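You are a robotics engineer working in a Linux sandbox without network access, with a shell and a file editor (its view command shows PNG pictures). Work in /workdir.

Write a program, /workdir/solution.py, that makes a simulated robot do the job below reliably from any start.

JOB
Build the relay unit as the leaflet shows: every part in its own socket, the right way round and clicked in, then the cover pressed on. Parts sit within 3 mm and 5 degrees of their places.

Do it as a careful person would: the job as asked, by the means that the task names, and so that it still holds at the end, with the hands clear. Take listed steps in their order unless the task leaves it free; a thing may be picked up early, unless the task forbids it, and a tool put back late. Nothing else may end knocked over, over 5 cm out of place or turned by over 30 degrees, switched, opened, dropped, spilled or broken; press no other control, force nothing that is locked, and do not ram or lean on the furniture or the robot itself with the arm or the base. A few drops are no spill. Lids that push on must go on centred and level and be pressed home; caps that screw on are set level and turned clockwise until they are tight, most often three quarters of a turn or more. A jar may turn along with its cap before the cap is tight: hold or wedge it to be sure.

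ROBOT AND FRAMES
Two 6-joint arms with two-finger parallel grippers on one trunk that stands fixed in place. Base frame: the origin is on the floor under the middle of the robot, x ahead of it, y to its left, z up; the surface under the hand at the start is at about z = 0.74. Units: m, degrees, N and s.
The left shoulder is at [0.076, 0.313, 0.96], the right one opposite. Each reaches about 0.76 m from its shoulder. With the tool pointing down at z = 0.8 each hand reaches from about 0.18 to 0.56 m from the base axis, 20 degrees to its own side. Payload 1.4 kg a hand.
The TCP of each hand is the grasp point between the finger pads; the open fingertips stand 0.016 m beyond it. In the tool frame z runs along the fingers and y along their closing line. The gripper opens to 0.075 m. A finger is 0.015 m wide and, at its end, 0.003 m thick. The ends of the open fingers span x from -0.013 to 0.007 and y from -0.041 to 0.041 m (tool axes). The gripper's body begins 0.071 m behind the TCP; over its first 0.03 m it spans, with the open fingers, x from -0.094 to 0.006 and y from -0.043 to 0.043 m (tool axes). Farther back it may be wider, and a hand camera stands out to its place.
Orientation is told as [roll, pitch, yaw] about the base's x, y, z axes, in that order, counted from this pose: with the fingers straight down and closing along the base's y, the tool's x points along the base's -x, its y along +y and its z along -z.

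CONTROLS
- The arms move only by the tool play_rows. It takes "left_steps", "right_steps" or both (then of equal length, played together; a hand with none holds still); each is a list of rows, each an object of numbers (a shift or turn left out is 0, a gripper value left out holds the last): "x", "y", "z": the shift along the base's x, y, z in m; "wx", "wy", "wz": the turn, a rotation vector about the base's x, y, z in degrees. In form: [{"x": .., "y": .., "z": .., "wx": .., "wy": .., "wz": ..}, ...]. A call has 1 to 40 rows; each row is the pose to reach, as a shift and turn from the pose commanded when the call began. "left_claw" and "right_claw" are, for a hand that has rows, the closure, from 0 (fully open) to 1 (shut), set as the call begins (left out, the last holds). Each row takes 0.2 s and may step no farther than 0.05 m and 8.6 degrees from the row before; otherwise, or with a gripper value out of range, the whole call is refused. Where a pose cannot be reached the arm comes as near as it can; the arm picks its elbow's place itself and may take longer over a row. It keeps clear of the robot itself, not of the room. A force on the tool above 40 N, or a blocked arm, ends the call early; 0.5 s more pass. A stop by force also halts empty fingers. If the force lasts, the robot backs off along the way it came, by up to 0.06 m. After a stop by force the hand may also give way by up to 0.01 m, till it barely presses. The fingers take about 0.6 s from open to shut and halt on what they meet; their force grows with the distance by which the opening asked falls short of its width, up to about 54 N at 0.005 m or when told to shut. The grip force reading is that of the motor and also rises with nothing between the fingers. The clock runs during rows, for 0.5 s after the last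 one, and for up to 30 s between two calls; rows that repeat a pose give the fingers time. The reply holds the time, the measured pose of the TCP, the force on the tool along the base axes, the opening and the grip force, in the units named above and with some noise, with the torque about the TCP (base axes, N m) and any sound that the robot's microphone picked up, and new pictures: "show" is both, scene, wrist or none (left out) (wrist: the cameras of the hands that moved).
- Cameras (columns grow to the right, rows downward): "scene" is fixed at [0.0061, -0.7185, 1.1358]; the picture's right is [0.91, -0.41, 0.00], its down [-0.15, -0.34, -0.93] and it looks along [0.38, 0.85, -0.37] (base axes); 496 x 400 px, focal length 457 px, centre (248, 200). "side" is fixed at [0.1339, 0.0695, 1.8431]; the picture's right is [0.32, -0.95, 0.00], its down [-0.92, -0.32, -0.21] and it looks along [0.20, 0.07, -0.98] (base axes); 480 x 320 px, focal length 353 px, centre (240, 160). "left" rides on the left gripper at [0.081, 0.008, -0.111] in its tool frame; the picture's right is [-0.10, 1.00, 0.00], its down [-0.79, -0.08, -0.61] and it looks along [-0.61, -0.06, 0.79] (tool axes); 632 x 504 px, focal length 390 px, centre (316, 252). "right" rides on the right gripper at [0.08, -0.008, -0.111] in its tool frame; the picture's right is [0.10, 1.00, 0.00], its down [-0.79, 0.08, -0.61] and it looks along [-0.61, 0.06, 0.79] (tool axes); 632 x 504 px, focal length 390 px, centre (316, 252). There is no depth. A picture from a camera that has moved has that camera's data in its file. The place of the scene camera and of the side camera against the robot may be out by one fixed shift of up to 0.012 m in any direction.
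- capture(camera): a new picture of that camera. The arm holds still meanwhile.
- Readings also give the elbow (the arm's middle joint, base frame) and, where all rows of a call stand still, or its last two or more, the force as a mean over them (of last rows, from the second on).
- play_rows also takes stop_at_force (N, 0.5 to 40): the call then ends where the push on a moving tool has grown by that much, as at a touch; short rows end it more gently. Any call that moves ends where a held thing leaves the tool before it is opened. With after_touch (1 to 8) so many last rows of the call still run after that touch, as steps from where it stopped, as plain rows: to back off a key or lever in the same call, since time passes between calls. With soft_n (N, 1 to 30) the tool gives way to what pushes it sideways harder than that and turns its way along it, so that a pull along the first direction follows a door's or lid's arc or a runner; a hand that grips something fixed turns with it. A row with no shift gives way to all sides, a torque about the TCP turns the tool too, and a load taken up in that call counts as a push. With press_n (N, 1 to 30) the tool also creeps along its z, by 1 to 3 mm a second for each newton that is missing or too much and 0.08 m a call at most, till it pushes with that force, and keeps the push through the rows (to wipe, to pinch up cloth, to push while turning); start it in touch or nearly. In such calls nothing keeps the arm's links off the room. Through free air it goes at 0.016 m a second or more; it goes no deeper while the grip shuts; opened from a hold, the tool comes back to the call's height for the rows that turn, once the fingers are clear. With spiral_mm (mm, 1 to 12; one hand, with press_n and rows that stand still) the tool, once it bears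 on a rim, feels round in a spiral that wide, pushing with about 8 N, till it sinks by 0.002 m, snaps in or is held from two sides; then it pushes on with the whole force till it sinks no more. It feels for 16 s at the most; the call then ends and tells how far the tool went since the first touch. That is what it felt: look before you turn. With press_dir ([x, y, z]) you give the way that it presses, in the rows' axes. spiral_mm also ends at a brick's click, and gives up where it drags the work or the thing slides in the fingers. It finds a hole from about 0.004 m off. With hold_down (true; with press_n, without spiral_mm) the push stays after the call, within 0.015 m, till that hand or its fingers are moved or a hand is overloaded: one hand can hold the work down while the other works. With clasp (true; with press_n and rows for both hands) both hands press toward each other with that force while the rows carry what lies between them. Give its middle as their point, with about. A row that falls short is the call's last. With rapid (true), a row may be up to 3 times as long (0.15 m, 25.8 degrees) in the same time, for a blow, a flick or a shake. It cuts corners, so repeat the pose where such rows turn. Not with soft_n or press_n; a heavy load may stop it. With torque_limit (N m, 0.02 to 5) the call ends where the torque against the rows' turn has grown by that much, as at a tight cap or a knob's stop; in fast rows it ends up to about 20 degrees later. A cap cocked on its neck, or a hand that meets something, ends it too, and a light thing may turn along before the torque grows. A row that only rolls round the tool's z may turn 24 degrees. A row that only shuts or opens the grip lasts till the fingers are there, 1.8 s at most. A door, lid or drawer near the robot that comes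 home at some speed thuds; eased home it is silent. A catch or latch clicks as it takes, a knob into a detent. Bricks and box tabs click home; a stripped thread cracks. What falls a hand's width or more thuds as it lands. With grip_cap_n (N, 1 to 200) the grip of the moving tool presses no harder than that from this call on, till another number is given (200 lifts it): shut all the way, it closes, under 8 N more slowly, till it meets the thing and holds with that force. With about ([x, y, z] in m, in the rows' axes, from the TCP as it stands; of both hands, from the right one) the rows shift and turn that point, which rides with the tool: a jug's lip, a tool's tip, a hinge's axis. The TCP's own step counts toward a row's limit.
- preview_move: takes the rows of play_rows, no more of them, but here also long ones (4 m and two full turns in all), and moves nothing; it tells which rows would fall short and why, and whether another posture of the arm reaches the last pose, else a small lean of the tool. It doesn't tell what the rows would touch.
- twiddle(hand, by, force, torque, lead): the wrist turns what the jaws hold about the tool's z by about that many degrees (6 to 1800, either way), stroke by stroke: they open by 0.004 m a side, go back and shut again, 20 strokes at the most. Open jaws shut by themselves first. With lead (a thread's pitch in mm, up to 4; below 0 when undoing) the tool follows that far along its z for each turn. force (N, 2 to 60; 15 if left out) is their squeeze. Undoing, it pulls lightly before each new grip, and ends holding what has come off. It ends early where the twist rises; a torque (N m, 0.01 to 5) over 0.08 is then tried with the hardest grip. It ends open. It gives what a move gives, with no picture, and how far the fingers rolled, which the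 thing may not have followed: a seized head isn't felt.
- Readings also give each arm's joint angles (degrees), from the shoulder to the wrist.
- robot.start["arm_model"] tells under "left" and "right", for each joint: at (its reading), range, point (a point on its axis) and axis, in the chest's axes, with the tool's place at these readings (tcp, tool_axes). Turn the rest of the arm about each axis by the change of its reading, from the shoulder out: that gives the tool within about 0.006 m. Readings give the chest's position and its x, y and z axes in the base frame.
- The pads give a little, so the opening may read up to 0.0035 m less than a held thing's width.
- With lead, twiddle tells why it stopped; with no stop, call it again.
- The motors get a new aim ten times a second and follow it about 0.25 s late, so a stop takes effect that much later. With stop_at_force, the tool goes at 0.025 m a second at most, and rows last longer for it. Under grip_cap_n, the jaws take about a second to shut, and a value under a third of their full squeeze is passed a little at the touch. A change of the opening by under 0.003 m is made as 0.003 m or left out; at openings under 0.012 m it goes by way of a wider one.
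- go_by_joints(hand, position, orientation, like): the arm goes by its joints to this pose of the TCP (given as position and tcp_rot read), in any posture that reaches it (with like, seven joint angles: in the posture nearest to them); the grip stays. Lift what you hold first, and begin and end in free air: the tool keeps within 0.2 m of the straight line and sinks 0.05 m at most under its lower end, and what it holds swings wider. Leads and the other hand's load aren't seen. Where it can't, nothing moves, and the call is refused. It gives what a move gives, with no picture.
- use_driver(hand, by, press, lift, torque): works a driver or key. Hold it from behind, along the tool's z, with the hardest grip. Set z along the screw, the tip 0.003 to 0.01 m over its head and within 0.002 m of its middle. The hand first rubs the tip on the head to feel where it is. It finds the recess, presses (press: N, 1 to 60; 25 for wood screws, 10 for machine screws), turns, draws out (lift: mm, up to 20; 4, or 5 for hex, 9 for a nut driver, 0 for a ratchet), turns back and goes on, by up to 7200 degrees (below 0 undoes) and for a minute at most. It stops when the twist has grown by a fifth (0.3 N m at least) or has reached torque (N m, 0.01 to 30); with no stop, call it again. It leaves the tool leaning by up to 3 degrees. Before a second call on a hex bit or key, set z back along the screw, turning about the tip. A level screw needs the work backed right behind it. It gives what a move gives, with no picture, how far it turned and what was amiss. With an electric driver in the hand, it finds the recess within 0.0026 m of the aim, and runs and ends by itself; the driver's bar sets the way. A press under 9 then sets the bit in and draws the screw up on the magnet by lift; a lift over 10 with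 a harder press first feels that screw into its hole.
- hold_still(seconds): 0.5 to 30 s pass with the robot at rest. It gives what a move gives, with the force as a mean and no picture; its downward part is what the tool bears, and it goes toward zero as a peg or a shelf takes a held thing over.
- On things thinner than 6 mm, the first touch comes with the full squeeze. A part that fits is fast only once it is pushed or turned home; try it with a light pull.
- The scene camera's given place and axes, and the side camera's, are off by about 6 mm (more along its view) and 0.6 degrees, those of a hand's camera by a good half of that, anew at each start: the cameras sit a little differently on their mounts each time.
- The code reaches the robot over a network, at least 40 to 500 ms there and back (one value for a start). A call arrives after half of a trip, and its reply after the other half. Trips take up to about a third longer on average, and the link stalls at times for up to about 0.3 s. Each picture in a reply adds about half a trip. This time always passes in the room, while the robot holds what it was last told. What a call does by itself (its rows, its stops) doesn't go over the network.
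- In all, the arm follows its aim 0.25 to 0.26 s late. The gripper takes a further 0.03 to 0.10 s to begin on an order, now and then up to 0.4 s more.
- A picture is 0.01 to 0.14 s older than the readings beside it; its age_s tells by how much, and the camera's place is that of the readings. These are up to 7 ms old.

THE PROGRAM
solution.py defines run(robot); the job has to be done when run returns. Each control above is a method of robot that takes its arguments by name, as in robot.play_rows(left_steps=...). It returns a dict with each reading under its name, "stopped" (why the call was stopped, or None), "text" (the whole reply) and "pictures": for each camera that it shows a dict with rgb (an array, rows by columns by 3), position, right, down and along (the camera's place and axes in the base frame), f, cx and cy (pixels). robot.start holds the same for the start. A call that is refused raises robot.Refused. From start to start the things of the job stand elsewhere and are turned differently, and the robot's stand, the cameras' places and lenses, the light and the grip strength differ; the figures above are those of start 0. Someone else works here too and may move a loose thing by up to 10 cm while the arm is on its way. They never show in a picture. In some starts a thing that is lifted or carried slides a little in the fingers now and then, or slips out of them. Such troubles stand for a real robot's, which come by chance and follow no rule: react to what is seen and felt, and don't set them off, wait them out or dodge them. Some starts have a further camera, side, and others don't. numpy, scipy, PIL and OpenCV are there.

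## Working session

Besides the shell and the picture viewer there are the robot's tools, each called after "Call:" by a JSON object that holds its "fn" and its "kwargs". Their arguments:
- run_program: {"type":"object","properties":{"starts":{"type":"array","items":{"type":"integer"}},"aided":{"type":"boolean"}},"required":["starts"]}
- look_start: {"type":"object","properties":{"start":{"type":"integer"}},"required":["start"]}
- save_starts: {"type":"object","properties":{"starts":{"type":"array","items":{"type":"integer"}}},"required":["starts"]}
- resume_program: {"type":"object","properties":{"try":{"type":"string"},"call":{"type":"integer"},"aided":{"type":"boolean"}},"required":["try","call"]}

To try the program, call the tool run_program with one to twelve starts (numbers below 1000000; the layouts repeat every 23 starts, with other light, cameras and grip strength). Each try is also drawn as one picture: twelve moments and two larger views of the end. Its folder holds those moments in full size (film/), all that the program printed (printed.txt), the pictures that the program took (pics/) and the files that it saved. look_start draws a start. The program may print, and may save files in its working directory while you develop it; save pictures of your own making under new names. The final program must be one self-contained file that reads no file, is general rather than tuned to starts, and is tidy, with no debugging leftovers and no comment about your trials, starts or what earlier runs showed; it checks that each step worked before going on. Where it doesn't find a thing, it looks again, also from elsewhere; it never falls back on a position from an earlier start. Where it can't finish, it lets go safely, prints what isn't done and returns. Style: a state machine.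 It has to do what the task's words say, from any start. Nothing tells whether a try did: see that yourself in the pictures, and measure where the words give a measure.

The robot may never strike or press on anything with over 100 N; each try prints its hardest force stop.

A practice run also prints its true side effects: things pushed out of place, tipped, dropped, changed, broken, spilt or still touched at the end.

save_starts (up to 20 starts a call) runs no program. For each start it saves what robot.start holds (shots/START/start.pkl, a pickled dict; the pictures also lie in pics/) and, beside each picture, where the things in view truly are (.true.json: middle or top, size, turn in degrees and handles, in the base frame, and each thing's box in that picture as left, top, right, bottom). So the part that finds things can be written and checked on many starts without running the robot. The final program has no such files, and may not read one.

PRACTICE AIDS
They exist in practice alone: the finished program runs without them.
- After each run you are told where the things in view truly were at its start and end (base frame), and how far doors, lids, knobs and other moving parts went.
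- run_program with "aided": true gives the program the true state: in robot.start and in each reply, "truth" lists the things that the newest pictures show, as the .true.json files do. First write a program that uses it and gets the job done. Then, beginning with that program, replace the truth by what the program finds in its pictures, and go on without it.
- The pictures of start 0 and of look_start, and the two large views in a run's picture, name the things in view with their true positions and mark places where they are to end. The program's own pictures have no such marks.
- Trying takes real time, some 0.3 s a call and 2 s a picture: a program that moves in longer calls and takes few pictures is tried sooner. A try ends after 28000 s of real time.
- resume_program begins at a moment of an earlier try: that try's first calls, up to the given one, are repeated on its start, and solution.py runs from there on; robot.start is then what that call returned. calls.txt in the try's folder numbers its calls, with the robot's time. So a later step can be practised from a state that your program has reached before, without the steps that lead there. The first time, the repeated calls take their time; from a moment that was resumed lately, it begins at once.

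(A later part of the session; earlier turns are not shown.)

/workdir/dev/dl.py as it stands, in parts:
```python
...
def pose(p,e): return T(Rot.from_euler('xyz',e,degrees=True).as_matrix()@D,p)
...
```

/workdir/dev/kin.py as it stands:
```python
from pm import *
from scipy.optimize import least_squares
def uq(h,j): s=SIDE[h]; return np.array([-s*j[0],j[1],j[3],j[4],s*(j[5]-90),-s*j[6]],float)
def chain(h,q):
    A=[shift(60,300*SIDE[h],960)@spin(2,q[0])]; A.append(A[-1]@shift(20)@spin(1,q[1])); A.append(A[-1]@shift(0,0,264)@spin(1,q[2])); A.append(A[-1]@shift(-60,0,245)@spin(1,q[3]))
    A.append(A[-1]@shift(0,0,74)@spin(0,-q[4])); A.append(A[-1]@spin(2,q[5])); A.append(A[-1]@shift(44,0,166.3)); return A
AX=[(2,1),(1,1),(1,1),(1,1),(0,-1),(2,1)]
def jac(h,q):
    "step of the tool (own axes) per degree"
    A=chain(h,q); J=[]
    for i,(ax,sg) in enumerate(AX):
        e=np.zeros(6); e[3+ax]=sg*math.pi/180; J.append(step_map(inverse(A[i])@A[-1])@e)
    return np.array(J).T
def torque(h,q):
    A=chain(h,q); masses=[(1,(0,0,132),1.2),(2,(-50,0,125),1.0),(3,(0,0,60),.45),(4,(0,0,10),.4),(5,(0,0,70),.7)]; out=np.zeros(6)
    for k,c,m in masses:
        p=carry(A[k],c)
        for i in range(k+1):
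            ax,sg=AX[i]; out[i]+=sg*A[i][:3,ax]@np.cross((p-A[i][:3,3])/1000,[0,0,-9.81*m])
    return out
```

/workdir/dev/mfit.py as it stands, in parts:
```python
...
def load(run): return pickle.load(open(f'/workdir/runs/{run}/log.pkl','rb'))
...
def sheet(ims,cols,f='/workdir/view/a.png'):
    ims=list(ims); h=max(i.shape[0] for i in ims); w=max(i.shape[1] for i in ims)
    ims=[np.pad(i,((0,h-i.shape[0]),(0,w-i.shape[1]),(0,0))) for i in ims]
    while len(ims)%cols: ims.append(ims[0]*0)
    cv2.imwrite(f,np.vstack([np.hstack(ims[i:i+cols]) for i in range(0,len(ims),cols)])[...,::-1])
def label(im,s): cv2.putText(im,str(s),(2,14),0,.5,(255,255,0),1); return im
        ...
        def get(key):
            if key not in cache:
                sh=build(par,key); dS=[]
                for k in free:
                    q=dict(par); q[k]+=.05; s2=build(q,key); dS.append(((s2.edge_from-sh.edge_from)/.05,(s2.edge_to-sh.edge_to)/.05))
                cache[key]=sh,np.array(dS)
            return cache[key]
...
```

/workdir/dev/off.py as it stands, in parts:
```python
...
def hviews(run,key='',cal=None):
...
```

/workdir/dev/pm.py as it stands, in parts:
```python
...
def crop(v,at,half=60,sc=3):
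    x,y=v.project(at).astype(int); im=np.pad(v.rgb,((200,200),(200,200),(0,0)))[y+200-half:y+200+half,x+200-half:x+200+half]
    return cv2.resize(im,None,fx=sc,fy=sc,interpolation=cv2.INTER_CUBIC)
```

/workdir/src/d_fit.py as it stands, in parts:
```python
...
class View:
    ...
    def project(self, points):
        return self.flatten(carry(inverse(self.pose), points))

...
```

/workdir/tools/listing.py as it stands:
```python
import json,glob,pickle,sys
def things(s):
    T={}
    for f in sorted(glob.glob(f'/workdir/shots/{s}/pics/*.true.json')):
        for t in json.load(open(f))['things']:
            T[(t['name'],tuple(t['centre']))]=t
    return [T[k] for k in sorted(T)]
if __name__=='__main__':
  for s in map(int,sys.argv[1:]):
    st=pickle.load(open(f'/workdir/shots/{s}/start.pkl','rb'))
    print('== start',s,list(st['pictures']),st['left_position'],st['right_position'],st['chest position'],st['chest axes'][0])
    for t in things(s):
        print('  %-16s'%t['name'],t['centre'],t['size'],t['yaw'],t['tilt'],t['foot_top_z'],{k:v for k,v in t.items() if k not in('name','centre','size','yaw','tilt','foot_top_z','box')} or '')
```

```bash
cd /workdir; cat dev/off.py dev/mfit.py dev/parts.py; cat dev/dl.py
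```

```text
"""offline helpers for the real modules"""
import sys; sys.path.insert(0,'/workdir/src'); sys.path.insert(0,'/workdir/dev')
from f_bench import *
from mfit import load,overlay,sheet,label,bundle2,campose,toolpose,start_of
import pickle,time
SC=1/STEP_UNITS
def mount_of(r,h):
    pri=inverse(campose(r['pictures'][h]))@toolpose(r,h); v=View(r['pictures'][h],np.eye(4)); v.blockers=[(PALM,pri)]
    return max((fit_pose(fingers_shape(75),pri@shift(dx,dy),[v],(14,7,3,2),pri,stiffness(3,.3),blind=0) for dx in(-3,0,3) for dy in(-3,0,3)),key=lambda f:f.quality).pose
def hviews(run,key='',cal=None):
    L=load(run); out=[]; M={h:mount_of(L[0],h) for h in SIDE}; cal=cal or Calibration()
    for k,r in enumerate(L):
        if key in r['tag']:
            for h,p in r.get('pictures',{}).items():
                if h not in SIDE: continue
                v=View(p,None); m=v.mount=M[h]; v.blockers=[(fingers_shape(round(r[h+'_opening']*2000)/2),m),(PALM,m)]
                v.hand=h; v.k=k; v.joints=joints_for(h,toolpose(r,h)); v.rec={a:b for a,b in r.items() if a!='pictures'}; repose(v,cal); out.append(v)
    return out
def repose(v,cal): v.tool=cal.true_pose(v.hand,v.joints); v.pose=v.tool@inverse(v.mount)
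"""offline: fit model parameters over many views"""
import sys; sys.path.insert(0,'/workdir/src'); sys.path.insert(0,'/workdir/dev')
from d_fit import *
import pickle,time
np.set_printoptions(precision=2,suppress=True,linewidth=170)
def campose(p): 
    R=np.c_[p['right'],p['down'],p['along']]; u,_,v=np.linalg.svd(R); return frame(u@v,np.array(p['position'])*1000)
def load(run): return pickle.load(open(f'/workdir/runs/{run}/log.pkl','rb'))
def overlay(view,shape,pose,sc=2,margin=12,extras=(),gam=1,edges=True):
    sk=Sketch(view,shape,pose,margin,True,extras)
    if sk.window is None: return np.zeros((10,10,3),'u1')
    l,t,r,b=sk.window; im=(255*(view.rgb[t:b,l:r]/255.)**gam).astype('u1'); im=cv2.resize(im,None,fx=sc,fy=sc,interpolation=cv2.INTER_CUBIC)
    if sk.count and edges:
        g,s=sk.pulls(np.zeros(sk.count),.6)
        for p,w,st in zip(sk.pixels,s,sk.strength):
            cv2.circle(im,tuple(np.round(((p-(l,t)+.5)*sc-.5)*16).astype(int)),10,(0,255,255) if w>.5 else (255,0,0) if st>.5 else (255,0,255),-1,cv2.LINE_AA,4)
    return im
def sheet(ims,cols,f='/workdir/view/a.png'):
    ims=list(ims); h=max(i.shape[0] for i in ims); w=max(i.shape[1] for i in ims)
    ims=[np.pad(i,((0,h-i.shape[0]),(0,w-i.shape[1]),(0,0))) for i in ims]
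    while len(ims)%cols: ims.append(ims[0]*0)
    cv2.imwrite(f,np.vstack([np.hstack(ims[i:i+cols]) for i in range(0,len(ims),cols)])[...,::-1])
def label(im,s): cv2.putText(im,str(s),(2,14),0,.5,(255,255,0),1); return im
def bundle(build,par,free,views,poses,passes=(4,3,2,2),sig=3.,extra=None):
    """each view has its own object pose; free = names of parameters. extra: 'f','k1' lens terms are only reported"""
    par=dict(par); p0=dict(par); poses=list(poses)
    for reach in passes:
        sh=build(par); dS=[]
        for k in free:
            q=dict(par); q[k]+=.05; s2=build(q); dS.append(((s2.edge_from-sh.edge_from)/.05,(s2.edge_to-sh.edge_to)/.05))
        data=[]
        for i,v in enumerate(views):
            sk=Sketch(v,sh,poses[i],reach,True)
            if sk.count<20: continue
            o,J=sk.slopes(poses[i])
            Jp=np.stack([((a[sk.edge]*(1-sk.share)+b[sk.edge]*sk.share)*J[:,:3]).sum(1) for a,b in dS],1) if free else np.zeros((sk.count,0))
            if extra:
                c=(sk.pixels-v.centre); rn=(c*sk.normals).sum(1)
                Jp=np.c_[Jp,rn/100,rn*(c**2).sum(1)/v.focal**2/100,sk.normals]
            sk.faces=sk.drawn=None; data.append((i,sk,J,Jp))
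        n=data[0][3].shape[1]; dp=np.zeros(n); dx={i:np.zeros(6) for i,*_ in data}
        pri=np.r_[[p0[k]-par[k] for k in free],np.zeros(n-len(free))]
        for spread in np.geomspace(reach*.6,.6,10):
            A=np.eye(n)/sig**2; b=A@(pri-dp); keep=[]; res=[]
            for i,sk,J,Jp in data:
                g,s=sk.pulls(J@dx[i]+Jp@dp,spread); w=s**2/(.3+spread**2); g=g*(1+.25/spread**2); res.append(((w*g*g).sum(),w.sum()))
                H=np.linalg.inv((J.T*w)@J+stiffness(10,10)); B=(J.T*w)@Jp; r=J.T@(w*g)
                A+=(Jp.T*w)@Jp-B.T@H@B; b+=Jp.T@(w*g)-B.T@H@r; keep.append((i,H,B,r))
            st=np.linalg.solve(A,b); dp+=st
            for i,H,B,r in keep: dx[i]+=H@(r-B@st)
        for i in dx: poses[i]=nudge(poses[i],dx[i])
        for k,d in zip(free,dp): par[k]+=d
    sd=np.sqrt(np.diag(np.linalg.inv(A))); res=np.sum(res,0)
    print(' '.join(f'{k}={par[k]:.2f}'+(f'(±{s:.1f})' if s>.15 else '') for k,s in zip(free,sd)),'| rms px %.2f'%np.sqrt(res[0]/res[1]), ('lens df%% k1%% dcx dcy %s ± %s'%(dp[len(free):],sd[len(free):])) if extra else '')
    return par,poses
def bundle2(build,par,free,groups,passes=(4,3,2,2),sig=3.,extra=None,quiet=False,extras=None):
    """groups: dicts with pose, prior, trust, views=[(view,key)]; build(par,key). pose is shared by the group's views."""
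    par=dict(par); p0=dict(par); sg=np.array([sig.get(k,sig['*']) if isinstance(sig,dict) else sig for k in free]+[3.]*(4 if extra else 0))
    for reach in passes:
        cache={}
        def get(key):
            if key not in cache:
                sh=build(par,key); dS=[]
                for k in free:
                    q=dict(par); q[k]+=.05; s2=build(q,key); dS.append(((s2.edge_from-sh.edge_from)/.05,(s2.edge_to-sh.edge_to)/.05))
                cache[key]=sh,np.array(dS)
            return cache[key]
        data=[]
        for g in groups:
            its=[]
            for v,key in g['views']:
                sh,dS=get(key); sk=Sketch(v,sh,g['pose'],reach,True,g.get('extras',()))
                if sk.count<15: continue
                o,J=sk.slopes(g['pose'])
                Jp=((dS[:,0,sk.edge]*(1-sk.share)+dS[:,1,sk.edge]*sk.share)*J[:,:3]).sum(2).T if free else np.zeros((sk.count,0))
                if extra:
                    c=(sk.pixels-v.centre); rn=(c*sk.normals).sum(1)
                    Jp=np.c_[Jp,rn/100,rn*(c**2).sum(1)/v.focal**2/100,sk.normals]
                sk.faces=sk.drawn=sk.labels=sk.pure=None; its.append((sk,J,Jp))
            if its: data.append([g,its,np.zeros(6)])
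        n=len(sg); dp=np.zeros(n); pri=np.r_[[p0[k]-par[k] for k in free],np.zeros(n-len(free))]
        for spread in np.geomspace(reach*.6,.6,10):
            A=np.diag(1/sg**2); b=A@(pri-dp); keep=[]; res=[]
            for g,its,dx in data:
                tr=g.get('trust',stiffness(10,10)); H=tr.copy(); r=tr@(step_to(g['pose'],g.get('prior',g['pose']))-dx); B=np.zeros((6,n)); fo=wa=0
                for sk,J,Jp in its:
                    gp,s=sk.pulls(J@dx+Jp@dp,spread); w=s**2/(.3+spread**2)*g.get('w',1); gp=gp*(1+.25/spread**2); res.append(((w*gp*gp).sum(),w.sum()))
                    H+=(J.T*w)@J; B+=(J.T*w)@Jp; r+=J.T@(w*gp); A+=(Jp.T*w)@Jp; b+=Jp.T@(w*gp); fo+=s@sk.strength; wa+=sk.strength.sum()
                g['info']=H-tr; g['q']=fo/wa; H=np.linalg.inv(H); A-=B.T@H@B; b-=B.T@H@r; keep.append((H,B,r))
            st=np.linalg.solve(A,b) if n else np.zeros(0); dp+=st
            for d,(H,B,r) in zip(data,keep): d[2]=d[2]+H@(r-B@st)
        for g,its,dx in data: g['pose']=nudge(g['pose'],dx)
        for k,d in zip(free,dp): par[k]=float(par[k]+d)
    sd=np.sqrt(np.diag(np.linalg.inv(A))) if n else np.zeros(0); res=np.sum(res,0)
    if not quiet: print(' '.join(f'{k}={par[k]:.2f}'+(f'(±{s:.1f})' if s>.15 else '') for k,s in zip(free,sd)),'| rms px %.2f q %.2f'%(np.sqrt(res[0]/res[1]),np.mean([d[0]['q'] for d in data])), ('lens df%% k1%% dcx dcy %s ± %s'%(dp[len(free):],sd[len(free):])) if extra else '')
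    return par
def toolpose(r,h):
    a,b,c=r[h+'_tcp_rot']; return frame((spin(2,c)@spin(1,b)@spin(0,a))[:3,:3]@np.diag([-1,1,-1.]),np.array(r[h+'_position'])*1000)
def start_of(s): return pickle.load(open(f'/workdir/shots/{s}/start.pkl','rb'))
from kin import *
def bevelled(s,w,d,lo,hi,b,paint,x=0,y=0):
    def ring(w,d,c):
        a,e=w/2,d/2; return np.array([(-a+c,-e),(a-c,-e),(a,-e+c),(a,e-c),(a-c,e),(-a+c,e),(-a,e-c),(-a,-e+c)])+(x,y)
    i=ring(w-2*b,d-2*b,.02); o=ring(w,d,b); s.loft([(i,lo),(o,lo+b),(o,hi-b),(i,hi)],paint)
RELAY0=dict(w=13,d=29,ph=8,pw=13,pd=29,cut=4,h=30,b=.8,lw=9,ld=7,ly=-9.5,lh=1.3,ww=6,wd=9,wy=2,c0=-9.5,c1=.5,c2=7.5,cw=3.5,ch=6,cz=4)
def relay(p,c):
    p=NS(**p); s=Shape(); s.prism(rect(p.pw,p.pd,cut=p.cut),0,p.ph+p.b,'black'); bevelled(s,p.w,p.d,p.ph,p.h,p.b,c)
    s.prism(rect(p.lw,p.ld,0,p.ly),p.h,p.h+p.lh,'white'); s.patch(rect(p.ww,p.wd,0,p.wy),p.h,'black')
    for sg in(1,-1):
        for y in(p.c0,p.c1,p.c2): s.patch(rect(p.ch,p.cw,-sg*p.cz,y),p.pw/2,'metal',spin(1,90*sg))
    return s.done()
BLOCK0=dict(w=16,d=14,ph=7,pw=15,pd=8,py=0,cut=3,h=19,b=.6,sx=5,sy=1.5,sr=1.8,hr=.9,tw=4.2,td=3,ty=-5.3,th=.4,ow=3.8,oh=4.5,oz=12.5)
def block(p,c):
    p=NS(**p); s=Shape(); s.prism(rect(p.pw,p.pd,0,p.py,p.cut),0,p.ph,'green'); bevelled(s,p.w,p.d,p.ph,p.h,p.b,'green')
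    for x in(-p.sx,0,p.sx):
        s.patch(disc(p.sr,x,p.sy),p.h,'metal'); s.patch(disc(p.hr,x,p.sy),p.h+.03,'black'); s.prism(rect(p.tw,p.td,x,p.ty),p.h-.5,p.h+p.th,'white')
        s.patch(rect(p.ow,p.oh,x,p.oz),p.d/2,'black',spin(0,90))
    return s.done()
FUSE0=dict(w=17.5,d=4.4,ph=7,hz=17,hw=19,hd=5,h=19,bx=4.7,bw=5,bd=.8)
def fuse(p,c):
    p=NS(**p); s=Shape(); s.prism(rect(p.w,p.d),p.ph,p.hz,c); s.prism(rect(p.hw,p.hd),p.hz,p.h,c)
    for x in(-p.bx,p.bx): s.prism(rect(p.bw,p.bd,x),0,p.ph,'metal')
    return s.done()
RADIO0=dict(w=36,d=22,ph=6,t=1.6,lw=28.6,hd=4.5,hy=7,sw=16.6,sx=-4,cw=24,cd=19,cx=-4.5,h=15,gx=13,gl=6,gw=1.8,gp=3.9)
def radio(p,c):
    p=NS(**p); s=Shape(); s.prism(rect(p.lw,p.hd,0,-p.hy),0,p.ph,'black'); s.prism(rect(p.sw,p.hd,p.sx,p.hy),0,p.ph,'black')
    s.prism(rect(p.w,p.d),p.ph,p.ph+p.t,'red'); s.prism(rect(p.cw,p.cd,p.cx),p.ph+p.t,p.h,'metal')
    for i in range(-2,3): s.patch(rect(p.gl,p.gw,p.gx,i*p.gp),p.ph+p.t,'gold')
    return s.done()
SINK0=dict(w=32,d=20,ph=4,t=3,h=20,fp=3.8,fw=1.6,fd=20,px=11.5,pr=2.1)
def sink(p,c):
    p=NS(**p); s=Shape(); s.prism(rect(p.w,p.d),p.ph,p.ph+p.t,'metal')
    for x in(-p.px,p.px): s.prism(disc(p.pr,x),0,p.ph,'metal')
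    for i in range(-4,5): s.prism(rect(p.fw,p.fd,i*p.fp),p.ph+p.t,p.h,'fin')
    return s.done()
PAINT['fin']=(185,188,192)
KINDS={'relay':(relay,RELAY0,' relay',('h',)),'block':(block,BLOCK0,'terminal',('h',)),'fuse':(fuse,FUSE0,' fuse',('h',)),'radio':(radio,RADIO0,'radio',('h',)),'sink':(sink,SINK0,'heat',('h',))}
FACES=[np.eye(4),spin(0,180),spin(0,90),spin(0,-90),spin(1,90),spin(1,-90)]
"""dev library: kinematics + logged motion"""
import numpy as np, time, pickle, os
from scipy.spatial.transform import Rotation as Rot
np.set_printoptions(precision=4,suppress=True,linewidth=160)
D=np.diag([-1,1,-1.])
def rv(v): return Rot.from_rotvec(v).as_matrix()
def lg(R): return Rot.from_matrix(R).as_rotvec()
def Rx(a): return rv([np.radians(a),0,0])
def Ry(a): return rv([0,np.radians(a),0])
def Rz(a): return rv([0,0,np.radians(a)])
def T(R=None,p=None):
    M=np.eye(4)
    if R is not None: M[:3,:3]=R
    if p is not None: M[:3,3]=p
    return M
def inv(M): return T(M[:3,:3].T,-M[:3,:3].T@M[:3,3])
def pose(p,e): return T(Rot.from_euler('xyz',e,degrees=True).as_matrix()@D,p)
SG={'left':1,'right':-1}
def uq(h,j):
    s=SG[h]; return np.array([-s*j[0],j[1],j[3],j[4],s*(j[5]-90),-s*j[6]],float)
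def jq(h,q):
    s=SG[h]; return [float(v) for v in(-s*q[0],q[1],0,q[2],q[3],90+s*q[4],-s*q[5])]
def fk(h,q):
    M=T(Rz(q[0]),[.06,.3*SG[h],.96])@T(Ry(q[1]),[.02,0,0])@T(Ry(q[2]),[0,0,.264])@T(Ry(q[3]),[-.06,0,.245])@T(Rx(-q[4]),[0,0,.074])@T(Rz(q[5]))@T(None,[.044,0,.1663])
    return M
LO=np.array([-148,-88,2,-88,-88,-118.]); HI=np.array([148,118,175,88,88,118.])
def ik(h,M):
    R=M[:3,:3]; w=M[:3,3]-R@[.044,0,.1663]-[.06,.3*SG[h],.96]
    a=np.degrees(np.arctan2(w[1],w[0])); Q=Rz(a).T@R; z=Q[:,2]
    b=np.degrees(np.arcsin(z[1])); psi=np.degrees(np.arctan2(z[0],z[2]))%360
    if psi>315: psi-=360
    C=(Ry(psi)@Rx(-b)).T@Q; c=np.degrees(np.arctan2(C[1,0],C[0,0]))
    r=np.hypot(w[0],w[1])-.02-.074*np.sin(np.radians(psi)); zz=w[2]-.074*np.cos(np.radians(psi))
    l1,l2=.264,np.hypot(.06,.245); k=(r*r+zz*zz-l1*l1-l2*l2)/(2*l1*l2)
    if abs(k)>1: return None
    e=np.arccos(k); q2=np.degrees(np.arctan2(r,zz)-np.arctan2(l2*np.sin(e),l1+l2*np.cos(e))); q3=np.degrees(e+np.arctan2(.06,.245))
    q=np.array([a,q2,q3,psi-q2-q3,b,c])
    return q if (q>=LO).all() and (q<=HI).all() else None
def aim(az,tilt,roll=0): 
    "tool tilted outward by tilt toward azimuth az, rolled about its z"
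    return Rz(az)@Ry(180-tilt)@Rz(roll)
class Bot:
    def __init__(s,robot):
        s.r=robot; s.last=robot.start; s.log=[]; s.cmd={h:s.read(h) for h in SG}; s.keep('start',robot.start)
    def read(s,h): return pose(s.last[h+'_position'],s.last[h+'_tcp_rot'])
    def keep(s,tag,r):
        d={k:v for k,v in r.items() if k not in('arm_model',)}; d['tag']=tag; d['cmd']={h:s.cmd[h].copy() for h in SG}; s.log.append(d)
        if 'left_position' in r: s.last=r
        return r
    def rows(s,h,M,n=None,hold=0,v=.035,w=7):
        C=s.cmd[h]; d=M[:3,3]-C[:3,3]; o=np.degrees(lg(M[:3,:3]@C[:3,:3].T))
        n=n or int(max(np.linalg.norm(d)/v,np.linalg.norm(o)/w))+1
        return [dict(zip(('x','y','z','wx','wy','wz'),map(float,np.r_[d,o]*min(1,(i+1)/n)))) for i in range(n+hold)]
    def go(s,h,M,tag='',show='wrist',claw=None,n=None,hold=1,**kw):
        kw[h+'_steps']=s.rows(h,M,n,hold)
        if claw is not None: kw[h+'_claw']=claw
        r=s.r.play_rows(show=show,**kw); s.cmd[h]=M.copy(); s.keep(tag,r)
        if r['stopped']: print('STOPPED',tag,r['stopped'])
        return r
    def snap(s,c,tag=''): 
        r=s.r.capture(camera=c); d=dict(s.last); d['pictures']=r['pictures']; d['truth']=r.get('truth'); return s.keep(tag,d)
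    def err(s,h):
        A=s.read(h); C=s.cmd[h]; return np.r_[(A[:3,3]-C[:3,3])*1000,np.degrees(lg(A[:3,:3]@C[:3,:3].T))].round(1)
    def extra(s,r):
        return [l for l in r['text'].split('\n') if not any(l.startswith(k) for k in('clock','left_','right_','chest','left joints','right joints'))]
    def save(s): pickle.dump(s.log,open('log.pkl','wb'))
def _mount(p,r,a):
    a=np.array(a)/np.linalg.norm(a); r=np.array(r)-a*(a@r); r/=np.linalg.norm(r); return T(np.c_[r,np.cross(a,r),a],p)
MOUNT={'left':_mount([.0806,.0082,-.111],[-.0972,.9953,-.0004],[-.6092,-.0592,.7908]),'right':_mount([.0806,-.0077,-.110],[.0978,.9952,-.0004],[-.6091,.0602,.7908])}
HULL=np.array([[.007,.041,.016],[.007,-.041,.016],[-.013,.041,.016],[-.013,-.041,.016],[-.094,.05,-.071],[-.094,-.05,-.071],[.11,.02,-.11],[.11,-.02,-.11],[0,.06,-.07],[0,-.06,-.07]])
def view_pose(h,tgt,az,tilt,dist,row=130,col=316,floor=.795):
    R=aim(az,tilt); C=MOUNT[h]; ray=C[:3,:3]@[(col-316)/390,(row-252)/390,1]; ray/=np.linalg.norm(ray)
    for d in np.arange(dist,dist+.2,.005):
        M=T(R,np.array(tgt)-R@(C[:3,3]+ray*d))
        if (HULL@R.T+M[:3,3])[:,2].min()>floor: return M
def goq(b,h,M,tag='',claw=None,show='wrist',zmin=.84):
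    "joint-space move played as rows, lifted on the way"
    q0=ik(h,b.cmd[h]); q1=ik(h,M); 
    if q0 is None: q0=uq(h,b.last[h+'_joint angles'])
    for n in range(2,80):
        P=[fk(h,q0+(q1-q0)*i/n) for i in range(n+1)]
        far=np.linalg.norm(P[0][:3,3]-P[-1][:3,3])>.12
        if far:
            for i in range(1,n): P[i][2,3]=max(P[i][2,3],min(zmin,min(P[0][2,3]+.02*i,P[n][2,3]+.02*(n-i))))
        if all(np.linalg.norm(P[i][:3,3]-P[i+1][:3,3])<.045 and np.linalg.norm(lg(P[i][:3,:3]@P[i+1][:3,:3].T))<.14 for i in range(n)): break
    P=P[1:]+[P[-1]]
    while P:
        S,P=P[:30],P[30:]; C=b.cmd[h]
        rows=[dict(zip(('x','y','z','wx','wy','wz'),map(float,np.r_[A[:3,3]-C[:3,3],np.degrees(lg(A[:3,:3]@C[:3,:3].T))]))) for A in S]
        kw={h+'_steps':rows}
        if claw is not None: kw[h+'_claw']=claw
        r=b.r.play_rows(show='none' if P else show,**kw); b.cmd[h]=S[-1]; b.keep(tag,r)
        if r['stopped']: print('STOPPED',tag,r['stopped'])
    return r
def home(h): return T(aim(SG[h]*25,0),[.06+.24,SG[h]*.41,.95])
```

```bash
cd /workdir; cat dev/pm.py | sed -n 60,100p; cat dev/t16.py 2>/dev/null; cat dev/trays.py; python - <<'E'
import pickle
p=pickle.load(open('/workdir/dev/pp.pkl','rb')); print(type(p), len(p)); 
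k=list(p)[:3] if isinstance(p,dict) else p[:1]; print(k)
E
python tools/listing.py 1 4 8 | head -80
```

```text
    return s.done(False)
PALM=Shape(); PALM.prism(rect(102,130,-43),-95,-61,'finger'); PALM.done(False)
FP=getp('fing',FING0); _fc={}
def fing(o):
    o=round(o*2)/2
    if o not in _fc: _fc[o]=fingers(FP,o)
    return _fc[o]
_mc={}
def mount(L,h,name):
    "tool pose in the camera frame, from the fingers"
    if (name,h) not in _mc:
        pri=inverse(campose(L[0]['pictures'][h]))@toolpose(L[0],h)
        v=View(L[0]['pictures'][h],np.eye(4)); v.blockers=[(PALM,pri)]
        best=max((fit_pose(fing(75),pri@shift(dx,dy),[v],(14,7,3,2),pri,stiffness(3,.3),blind=0) for dx in(-3,0,3) for dy in(-3,0,3)),key=lambda f:f.quality)
        _mc[name,h]=best.pose
    return _mc[name,h]
def hviews(run,key):
    L=load(run); out=[]
    for k,r in enumerate(L):
        if key in r['tag']:
            for h,p in r.get('pictures',{}).items():
                if h not in SIDE: continue
                m=mount(L,h,run); v=View(p,toolpose(r,h)@inverse(m)); v.blockers=[(fing(r[h+'_opening']*1000),m),(PALM,m)]
                v.hand=h; v.k=k; v.run=run; v.rec={a:b for a,b in r.items() if a!='pictures'}; v.mount=m; out.append(v)
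    return out
def truth_pose(t,dz=0,dyaw=0): return shift(*(np.array(t['centre'])*1000+(0,0,dz)))@spin(2,t['yaw']+dyaw)
def part_views(word,runs=(1,4,8)):
    "(view, truth entry) of the close-ups"
    out=[]
    for s in runs:
        t0=load(f'007_start{s}')[0]['truth']
        for v in hviews(f'007_start{s}',word):
            name,i=v.rec['tag'].split(':'); c=[t for t in v.rec['truth'] if t['name']==name]
            if not c: continue
            t=min(c,key=lambda t:np.linalg.norm(np.subtract(t['centre'],t0[int(i)]['centre'])))
            px=v.project(np.array(t['centre'])*1000)
            if (px>30).all() and px[0]<600 and px[1]<330: v.key=(s,int(i)); v.t=t; out.append(v)
    return out
def crop(v,at,half=60,sc=3):
    x,y=v.project(at).astype(int); im=np.pad(v.rgb,((200,200),(200,200),(0,0)))[y+200-half:y+200+half,x+200-half:x+200+half]
    return cv2.resize(im,None,fx=sc,fy=sc,interpolation=cv2.INTER_CUBIC)
from off import *
from types import SimpleNamespace as NS
from pm import getp,putp
def slab(s,p): o=rect(p.w,p.d); s.loft([(o,0),(o,p.h-p.b),(grow(o,-p.b),p.h)],'tray')
LT0=dict(w=210,d=130,h=8,b=2,x1=72,x2=24,ry=-24,ph=4,qx=-46,qy=39,sx=44,sy=39)
def ltray(p,k=0):
    p=NS(**p); s=Shape(); slab(s,p)
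    for b in [rect(14.2,30,x,p.ry,3.9) for x in(-p.x1,-p.x2,p.x2,p.x1)]+[rect(29.4,5.4,p.qx,p.qy-7),rect(17.4,5.4,p.qx-4,p.qy+7),disc(2.4,p.sx-11.5,p.sy),disc(2.4,p.sx+11.5,p.sy)]: s.socket(b,p.h,p.h+p.ph,2,.5,'pocket')
    return s.done()
RT0=dict(w=210,d=130,h=8,b=2,x1=72,x2=24,fy=-30,by=34,ph=4)
def rtray(p,k=0):
    p=NS(**p); s=Shape(); slab(s,p)
    for x in(-p.x1,-p.x2,p.x2,p.x1):
        for b in(rect(15.5,2.4,x,p.fy),rect(16.1,9,x,p.by,2.8)): s.socket(b,p.h,p.h+p.ph,2,.5,'pocket')
    return s.done()
RS0=dict(w=200,d=130,h=8,b=2,x=62,rw=10,rd=110,rh=16)
def rest(p,k=0):
    p=NS(**p); s=Shape(); slab(s,p)
    for x in(-p.x,p.x): s.prism(rect(p.rw,p.rd,x),p.h,p.rh,'pocket')
    return s.done()
LF0=dict(w=420,y=150,z=270,back=170)
def leaflet(p,k=0):
    p=NS(**p); s=Shape(); s.prism(np.array([(0,0),(p.back,0),(p.y,p.z)]),-p.w/2,p.w/2,'paper',spin(2,90)@spin(0,90)); return s.done()
def survey(s):
    cal=pickle.load(open(f'cal6_{s}.pkl','rb')); return cal,hviews(f'006_start{s}','',cal)[2:]
<class 'dict'> 146
[('relay', (1, 1), 43), ('relay', (1, 1), 44), ('relay', (1, 1), 45)]
== start 1 ['scene', 'right', 'left', 'side'] [0.3009, 0.396, 0.9625] [0.2953, -0.2614, 1.0336] [0.0001, 0.0, 0.9601] [1.0, 0.0, 0.0]
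  blue fuse        [0.476, -0.154, 0.747] [0.019, 0.005, 0.019] 52.0 75 [0.738, 0.756] 
  blue relay       [0.498, 0.286, 0.763] [0.013, 0.029, 0.031] -94.0 0 [0.748, 0.779] 
  blue relay       [0.536, 0.236, 0.754] [0.013, 0.029, 0.031] 93.0 90 [0.748, 0.761] 
  clear cover      [0.304, -0.269, 0.763] [0.198, 0.128, 0.046] -115.0 0 [0.74, 0.786] 
  green fuse       [0.572, 0.055, 0.742] [0.019, 0.005, 0.019] -80.0 90 [0.74, 0.745] 
  heat sink        [0.57, 0.156, 0.75] [0.032, 0.02, 0.02] 109.0 0 [0.74, 0.76] 
  orange relay     [0.404, 0.448, 0.746] [0.013, 0.029, 0.031] 36.0 90 [0.74, 0.753] 
  orange relay     [0.501, 0.334, 0.763] [0.013, 0.029, 0.031] -94.0 0 [0.748, 0.779] 
  radio module     [0.57, 0.32, 0.756] [0.036, 0.022, 0.015] 79.0 0 [0.748, 0.763] 
  red fuse         [0.582, -0.049, 0.742] [0.019, 0.005, 0.019] -61.0 90 [0.74, 0.745] 
  relay board      [0.343, 0.224, 0.769] [0.184, 0.114, 0.026] -97.0 0 [0.756, 0.782] 
  terminal block   [0.329, -0.071, 0.748] [0.016, 0.014, 0.019] 83.0 90 [0.74, 0.756] 
  terminal block   [0.433, -0.249, 0.755] [0.016, 0.014, 0.019] -74.0 90 [0.748, 0.762] 
  terminal block   [0.573, -0.317, 0.747] [0.016, 0.014, 0.019] -44.0 90 [0.74, 0.754] 
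  terminal block   [0.577, -0.273, 0.748] [0.016, 0.014, 0.019] -138.0 90 [0.74, 0.756] 
  yellow fuse      [0.489, -0.355, 0.75] [0.019, 0.005, 0.019] -113.0 90 [0.748, 0.753] 
== start 4 ['scene', 'right', 'left', 'side'] [0.2932, 0.4138, 0.9621] [0.3406, -0.1997, 0.9643] [0.0001, -0.0002, 0.96] [1.0, 0.0, 0.0]
  blue fuse        [0.597, -0.165, 0.75] [0.019, 0.005, 0.019] -116.0 90 [0.748, 0.753] 
  blue relay       [0.49, 0.2, 0.763] [0.013, 0.029, 0.031] -92.0 0 [0.748, 0.779] 
  blue relay       [0.53, 0.217, 0.754] [0.013, 0.029, 0.031] -45.0 90 [0.748, 0.761] 
  clear cover      [0.339, -0.297, 0.763] [0.198, 0.128, 0.046] -86.0 0 [0.74, 0.786] 
  green fuse       [0.766, -0.232, 0.742] [0.019, 0.005, 0.019] -88.0 90 [0.74, 0.745] 
  heat sink        [0.451, 0.139, 0.75] [0.032, 0.02, 0.02] 175.0 90 [0.74, 0.76] 
  orange relay     [0.541, 0.41, 0.746] [0.013, 0.029, 0.031] 64.0 90 [0.74, 0.753] 
  orange relay     [0.661, 0.353, 0.746] [0.013, 0.029, 0.031] -144.0 90 [0.74, 0.753] 
  radio module     [0.602, 0.216, 0.751] [0.036, 0.022, 0.015] -69.0 97 [0.739, 0.763] 
  red fuse         [0.529, -0.237, 0.75] [0.019, 0.005, 0.019] 171.0 90 [0.748, 0.753] 
  relay board      [0.362, 0.248, 0.767] [0.184, 0.114, 0.026] 170.0 5 [0.748, 0.786] 
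  terminal block   [0.446, -0.27, 0.747] [0.016, 0.014, 0.019] -106.0 90 [0.74, 0.754] 
  terminal block   [0.545, -0.307, 0.755] [0.016, 0.014, 0.019] -78.0 90 [0.748, 0.762] 
  terminal block   [0.605, 0.134, 0.747] [0.016, 0.014, 0.019] 2.0 90 [0.74, 0.754] 
  terminal block   [0.721, -0.311, 0.747] [0.016, 0.014, 0.019] -144.0 90 [0.74, 0.754] 
  yellow fuse      [0.385, -0.126, 0.742] [0.019, 0.005, 0.019] 104.0 90 [0.74, 0.745] 
== start 8 ['scene', 'right', 'left', 'side'] [0.2769, 0.4388, 0.9629] [0.2862, -0.1718, 1.0283] [-0.0002, 0.0, 0.9601] [1.0, 0.0, 0.0]
  blue fuse        [0.349, -0.078, 0.749] [0.019, 0.005, 0.019] 142.0 90 [0.74, 0.759] 
  blue relay       [0.497, 0.321, 0.754] [0.013, 0.029, 0.031] 149.0 90 [0.748, 0.761] 
  blue relay       [0.587, 0.116, 0.746] [0.013, 0.029, 0.031] -113.0 90 [0.74, 0.753] 
  clear cover      [0.311, -0.272, 0.763] [0.198, 0.128, 0.046] -112.0 0 [0.74, 0.786] 
  green fuse       [0.519, -0.371, 0.742] [0.019, 0.005, 0.019] 85.0 90 [0.74, 0.745] 
  heat sink        [0.472, 0.179, 0.755] [0.032, 0.02, 0.02] 81.0 26 [0.739, 0.771] 
  orange relay     [0.439, 0.442, 0.746] [0.013, 0.029, 0.031] -68.0 90 [0.74, 0.753] 
  orange relay     [0.714, 0.319, 0.746] [0.013, 0.029, 0.031] -8.0 90 [0.74, 0.753] 
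  radio module     [0.598, 0.312, 0.748] [0.036, 0.022, 0.015] 117.0 180 [0.74, 0.755] 
  red fuse         [0.304, 0.107, 0.742] [0.019, 0.005, 0.019] 26.0 90 [0.74, 0.745] 
  relay board      [0.313, 0.434, 0.768] [0.184, 0.114, 0.026] 101.0 9 [0.74, 0.795] 
  terminal block   [0.307, -0.07, 0.747] [0.016, 0.014, 0.019] 139.0 90 [0.74, 0.754] 
  terminal block   [0.333, 0.013, 0.747] [0.016, 0.014, 0.019] -147.0 90 [0.74, 0.754] 
  terminal block   [0.44, -0.188, 0.755] [0.016, 0.014, 0.019] -16.0 90 [0.748, 0.762] 
  terminal block   [0.617, -0.261, 0.747] [0.016, 0.014, 0.019] 44.0 90 [0.74, 0.754] 
  yellow fuse      [0.583, -0.016, 0.742] [0.019, 0.005, 0.019] -148.0 90 [0.74, 0.745] 
```

View /workdir/start0/pics/000_scene.png

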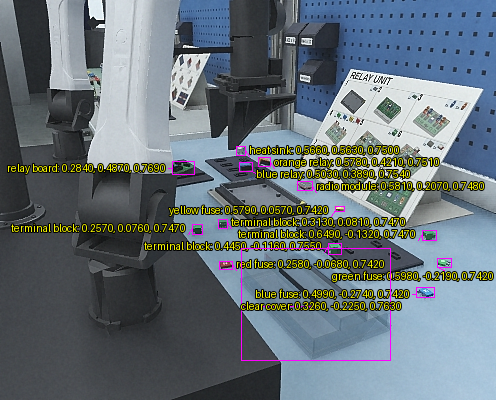

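```bash
cd /workdir/dev; cat > pv.py <<'E'
from off import *
from pm import truth_pose,crop
CAL={s:pickle.load(open(f'/workdir/dev/cal7_{s}.pkl','rb')) for s in(1,4,8)}
def pviews(word,runs=(1,4,8)):
    out=[]
    for s in runs:
        t0=load(f'007_start{s}')[0]['truth']
        for v in hviews(f'007_start{s}',word,CAL[s]):
            name,i=v.rec['tag'].split(':'); c=[t for t in v.rec['truth'] if t['name']==name]
            if not c: continue
            t=min(c,key=lambda t:np.linalg.norm(np.subtract(t['centre'],t0[int(i)]['centre'])))
            px=v.project(np.array(t['centre'])*1000)
            if (px>30).all() and px[0]<600 and px[1]<330: v.key=(s,int(i)); v.t=t; out.append(v)
    return out
E
python - <<'E'
from pv import *
ims=[]
for w in('terminal',' fuse'):
    V=pviews(w); print(w,len(V))
    V.sort(key=lambda v:np.linalg.norm(v.pose[:3,3]-np.array(v.t['centre'])*1000))
    seen={}
    for v in V:
        seen[v.key]=seen.get(v.key,0)+1
        if seen[v.key]<=1 and len([k for k in seen])<=12:
            ims.append(label(crop(v,np.array(v.t['centre'])*1000,45,2.5),(v.key,round(np.linalg.norm(v.pose[:3,3]-np.array(v.t['centre'])*1000)))))
sheet(ims,6)
E
```

```text
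terminal 40
 fuse 37
```

View /workdir/view/a.png

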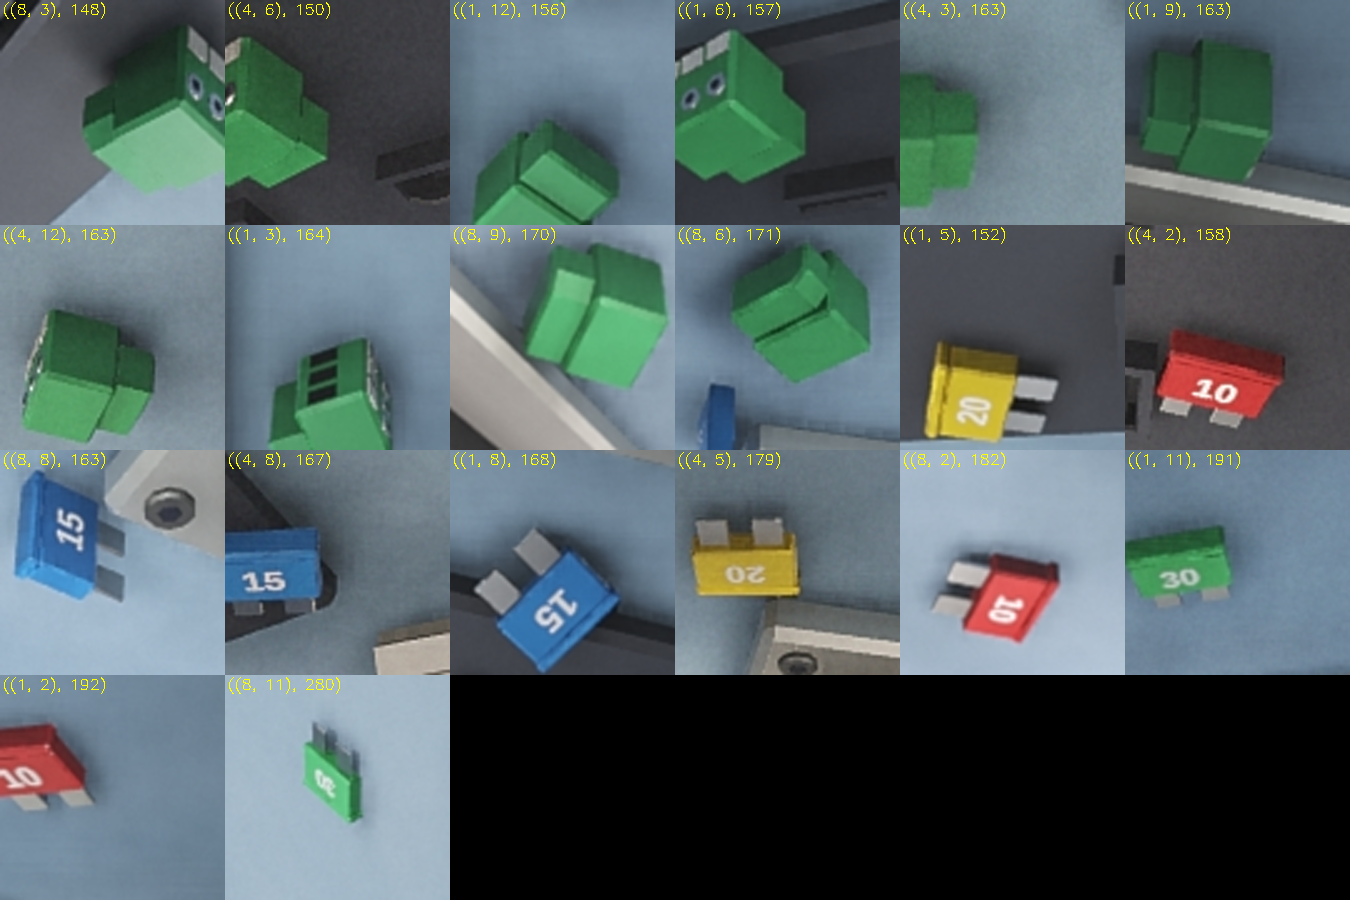

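```bash
cd /workdir/dev; python - <<'E'
from pv import *
ims=[]
for w,n,per in(('heat',8,3),('radio',8,3),('e relay',8,1)):
    V=pviews(w); print(w,len(V))
    V.sort(key=lambda v:np.linalg.norm(v.pose[:3,3]-np.array(v.t['centre'])*1000))
    seen={};c=0
    for v in V:
        seen[v.key]=seen.get(v.key,0)+1
        if seen[v.key]<=per and c<n:
            c+=1; d=np.linalg.norm(v.pose[:3,3]-np.array(v.t['centre'])*1000)
            h=int(11000/d); ims.append(label(cv2.resize(crop(v,np.array(v.t['centre'])*1000,h,2),(240,240),interpolation=cv2.INTER_AREA),(v.key,round(d))))
sheet(ims,6)
E
```

```text
heat 12
radio 12
e relay 44
```

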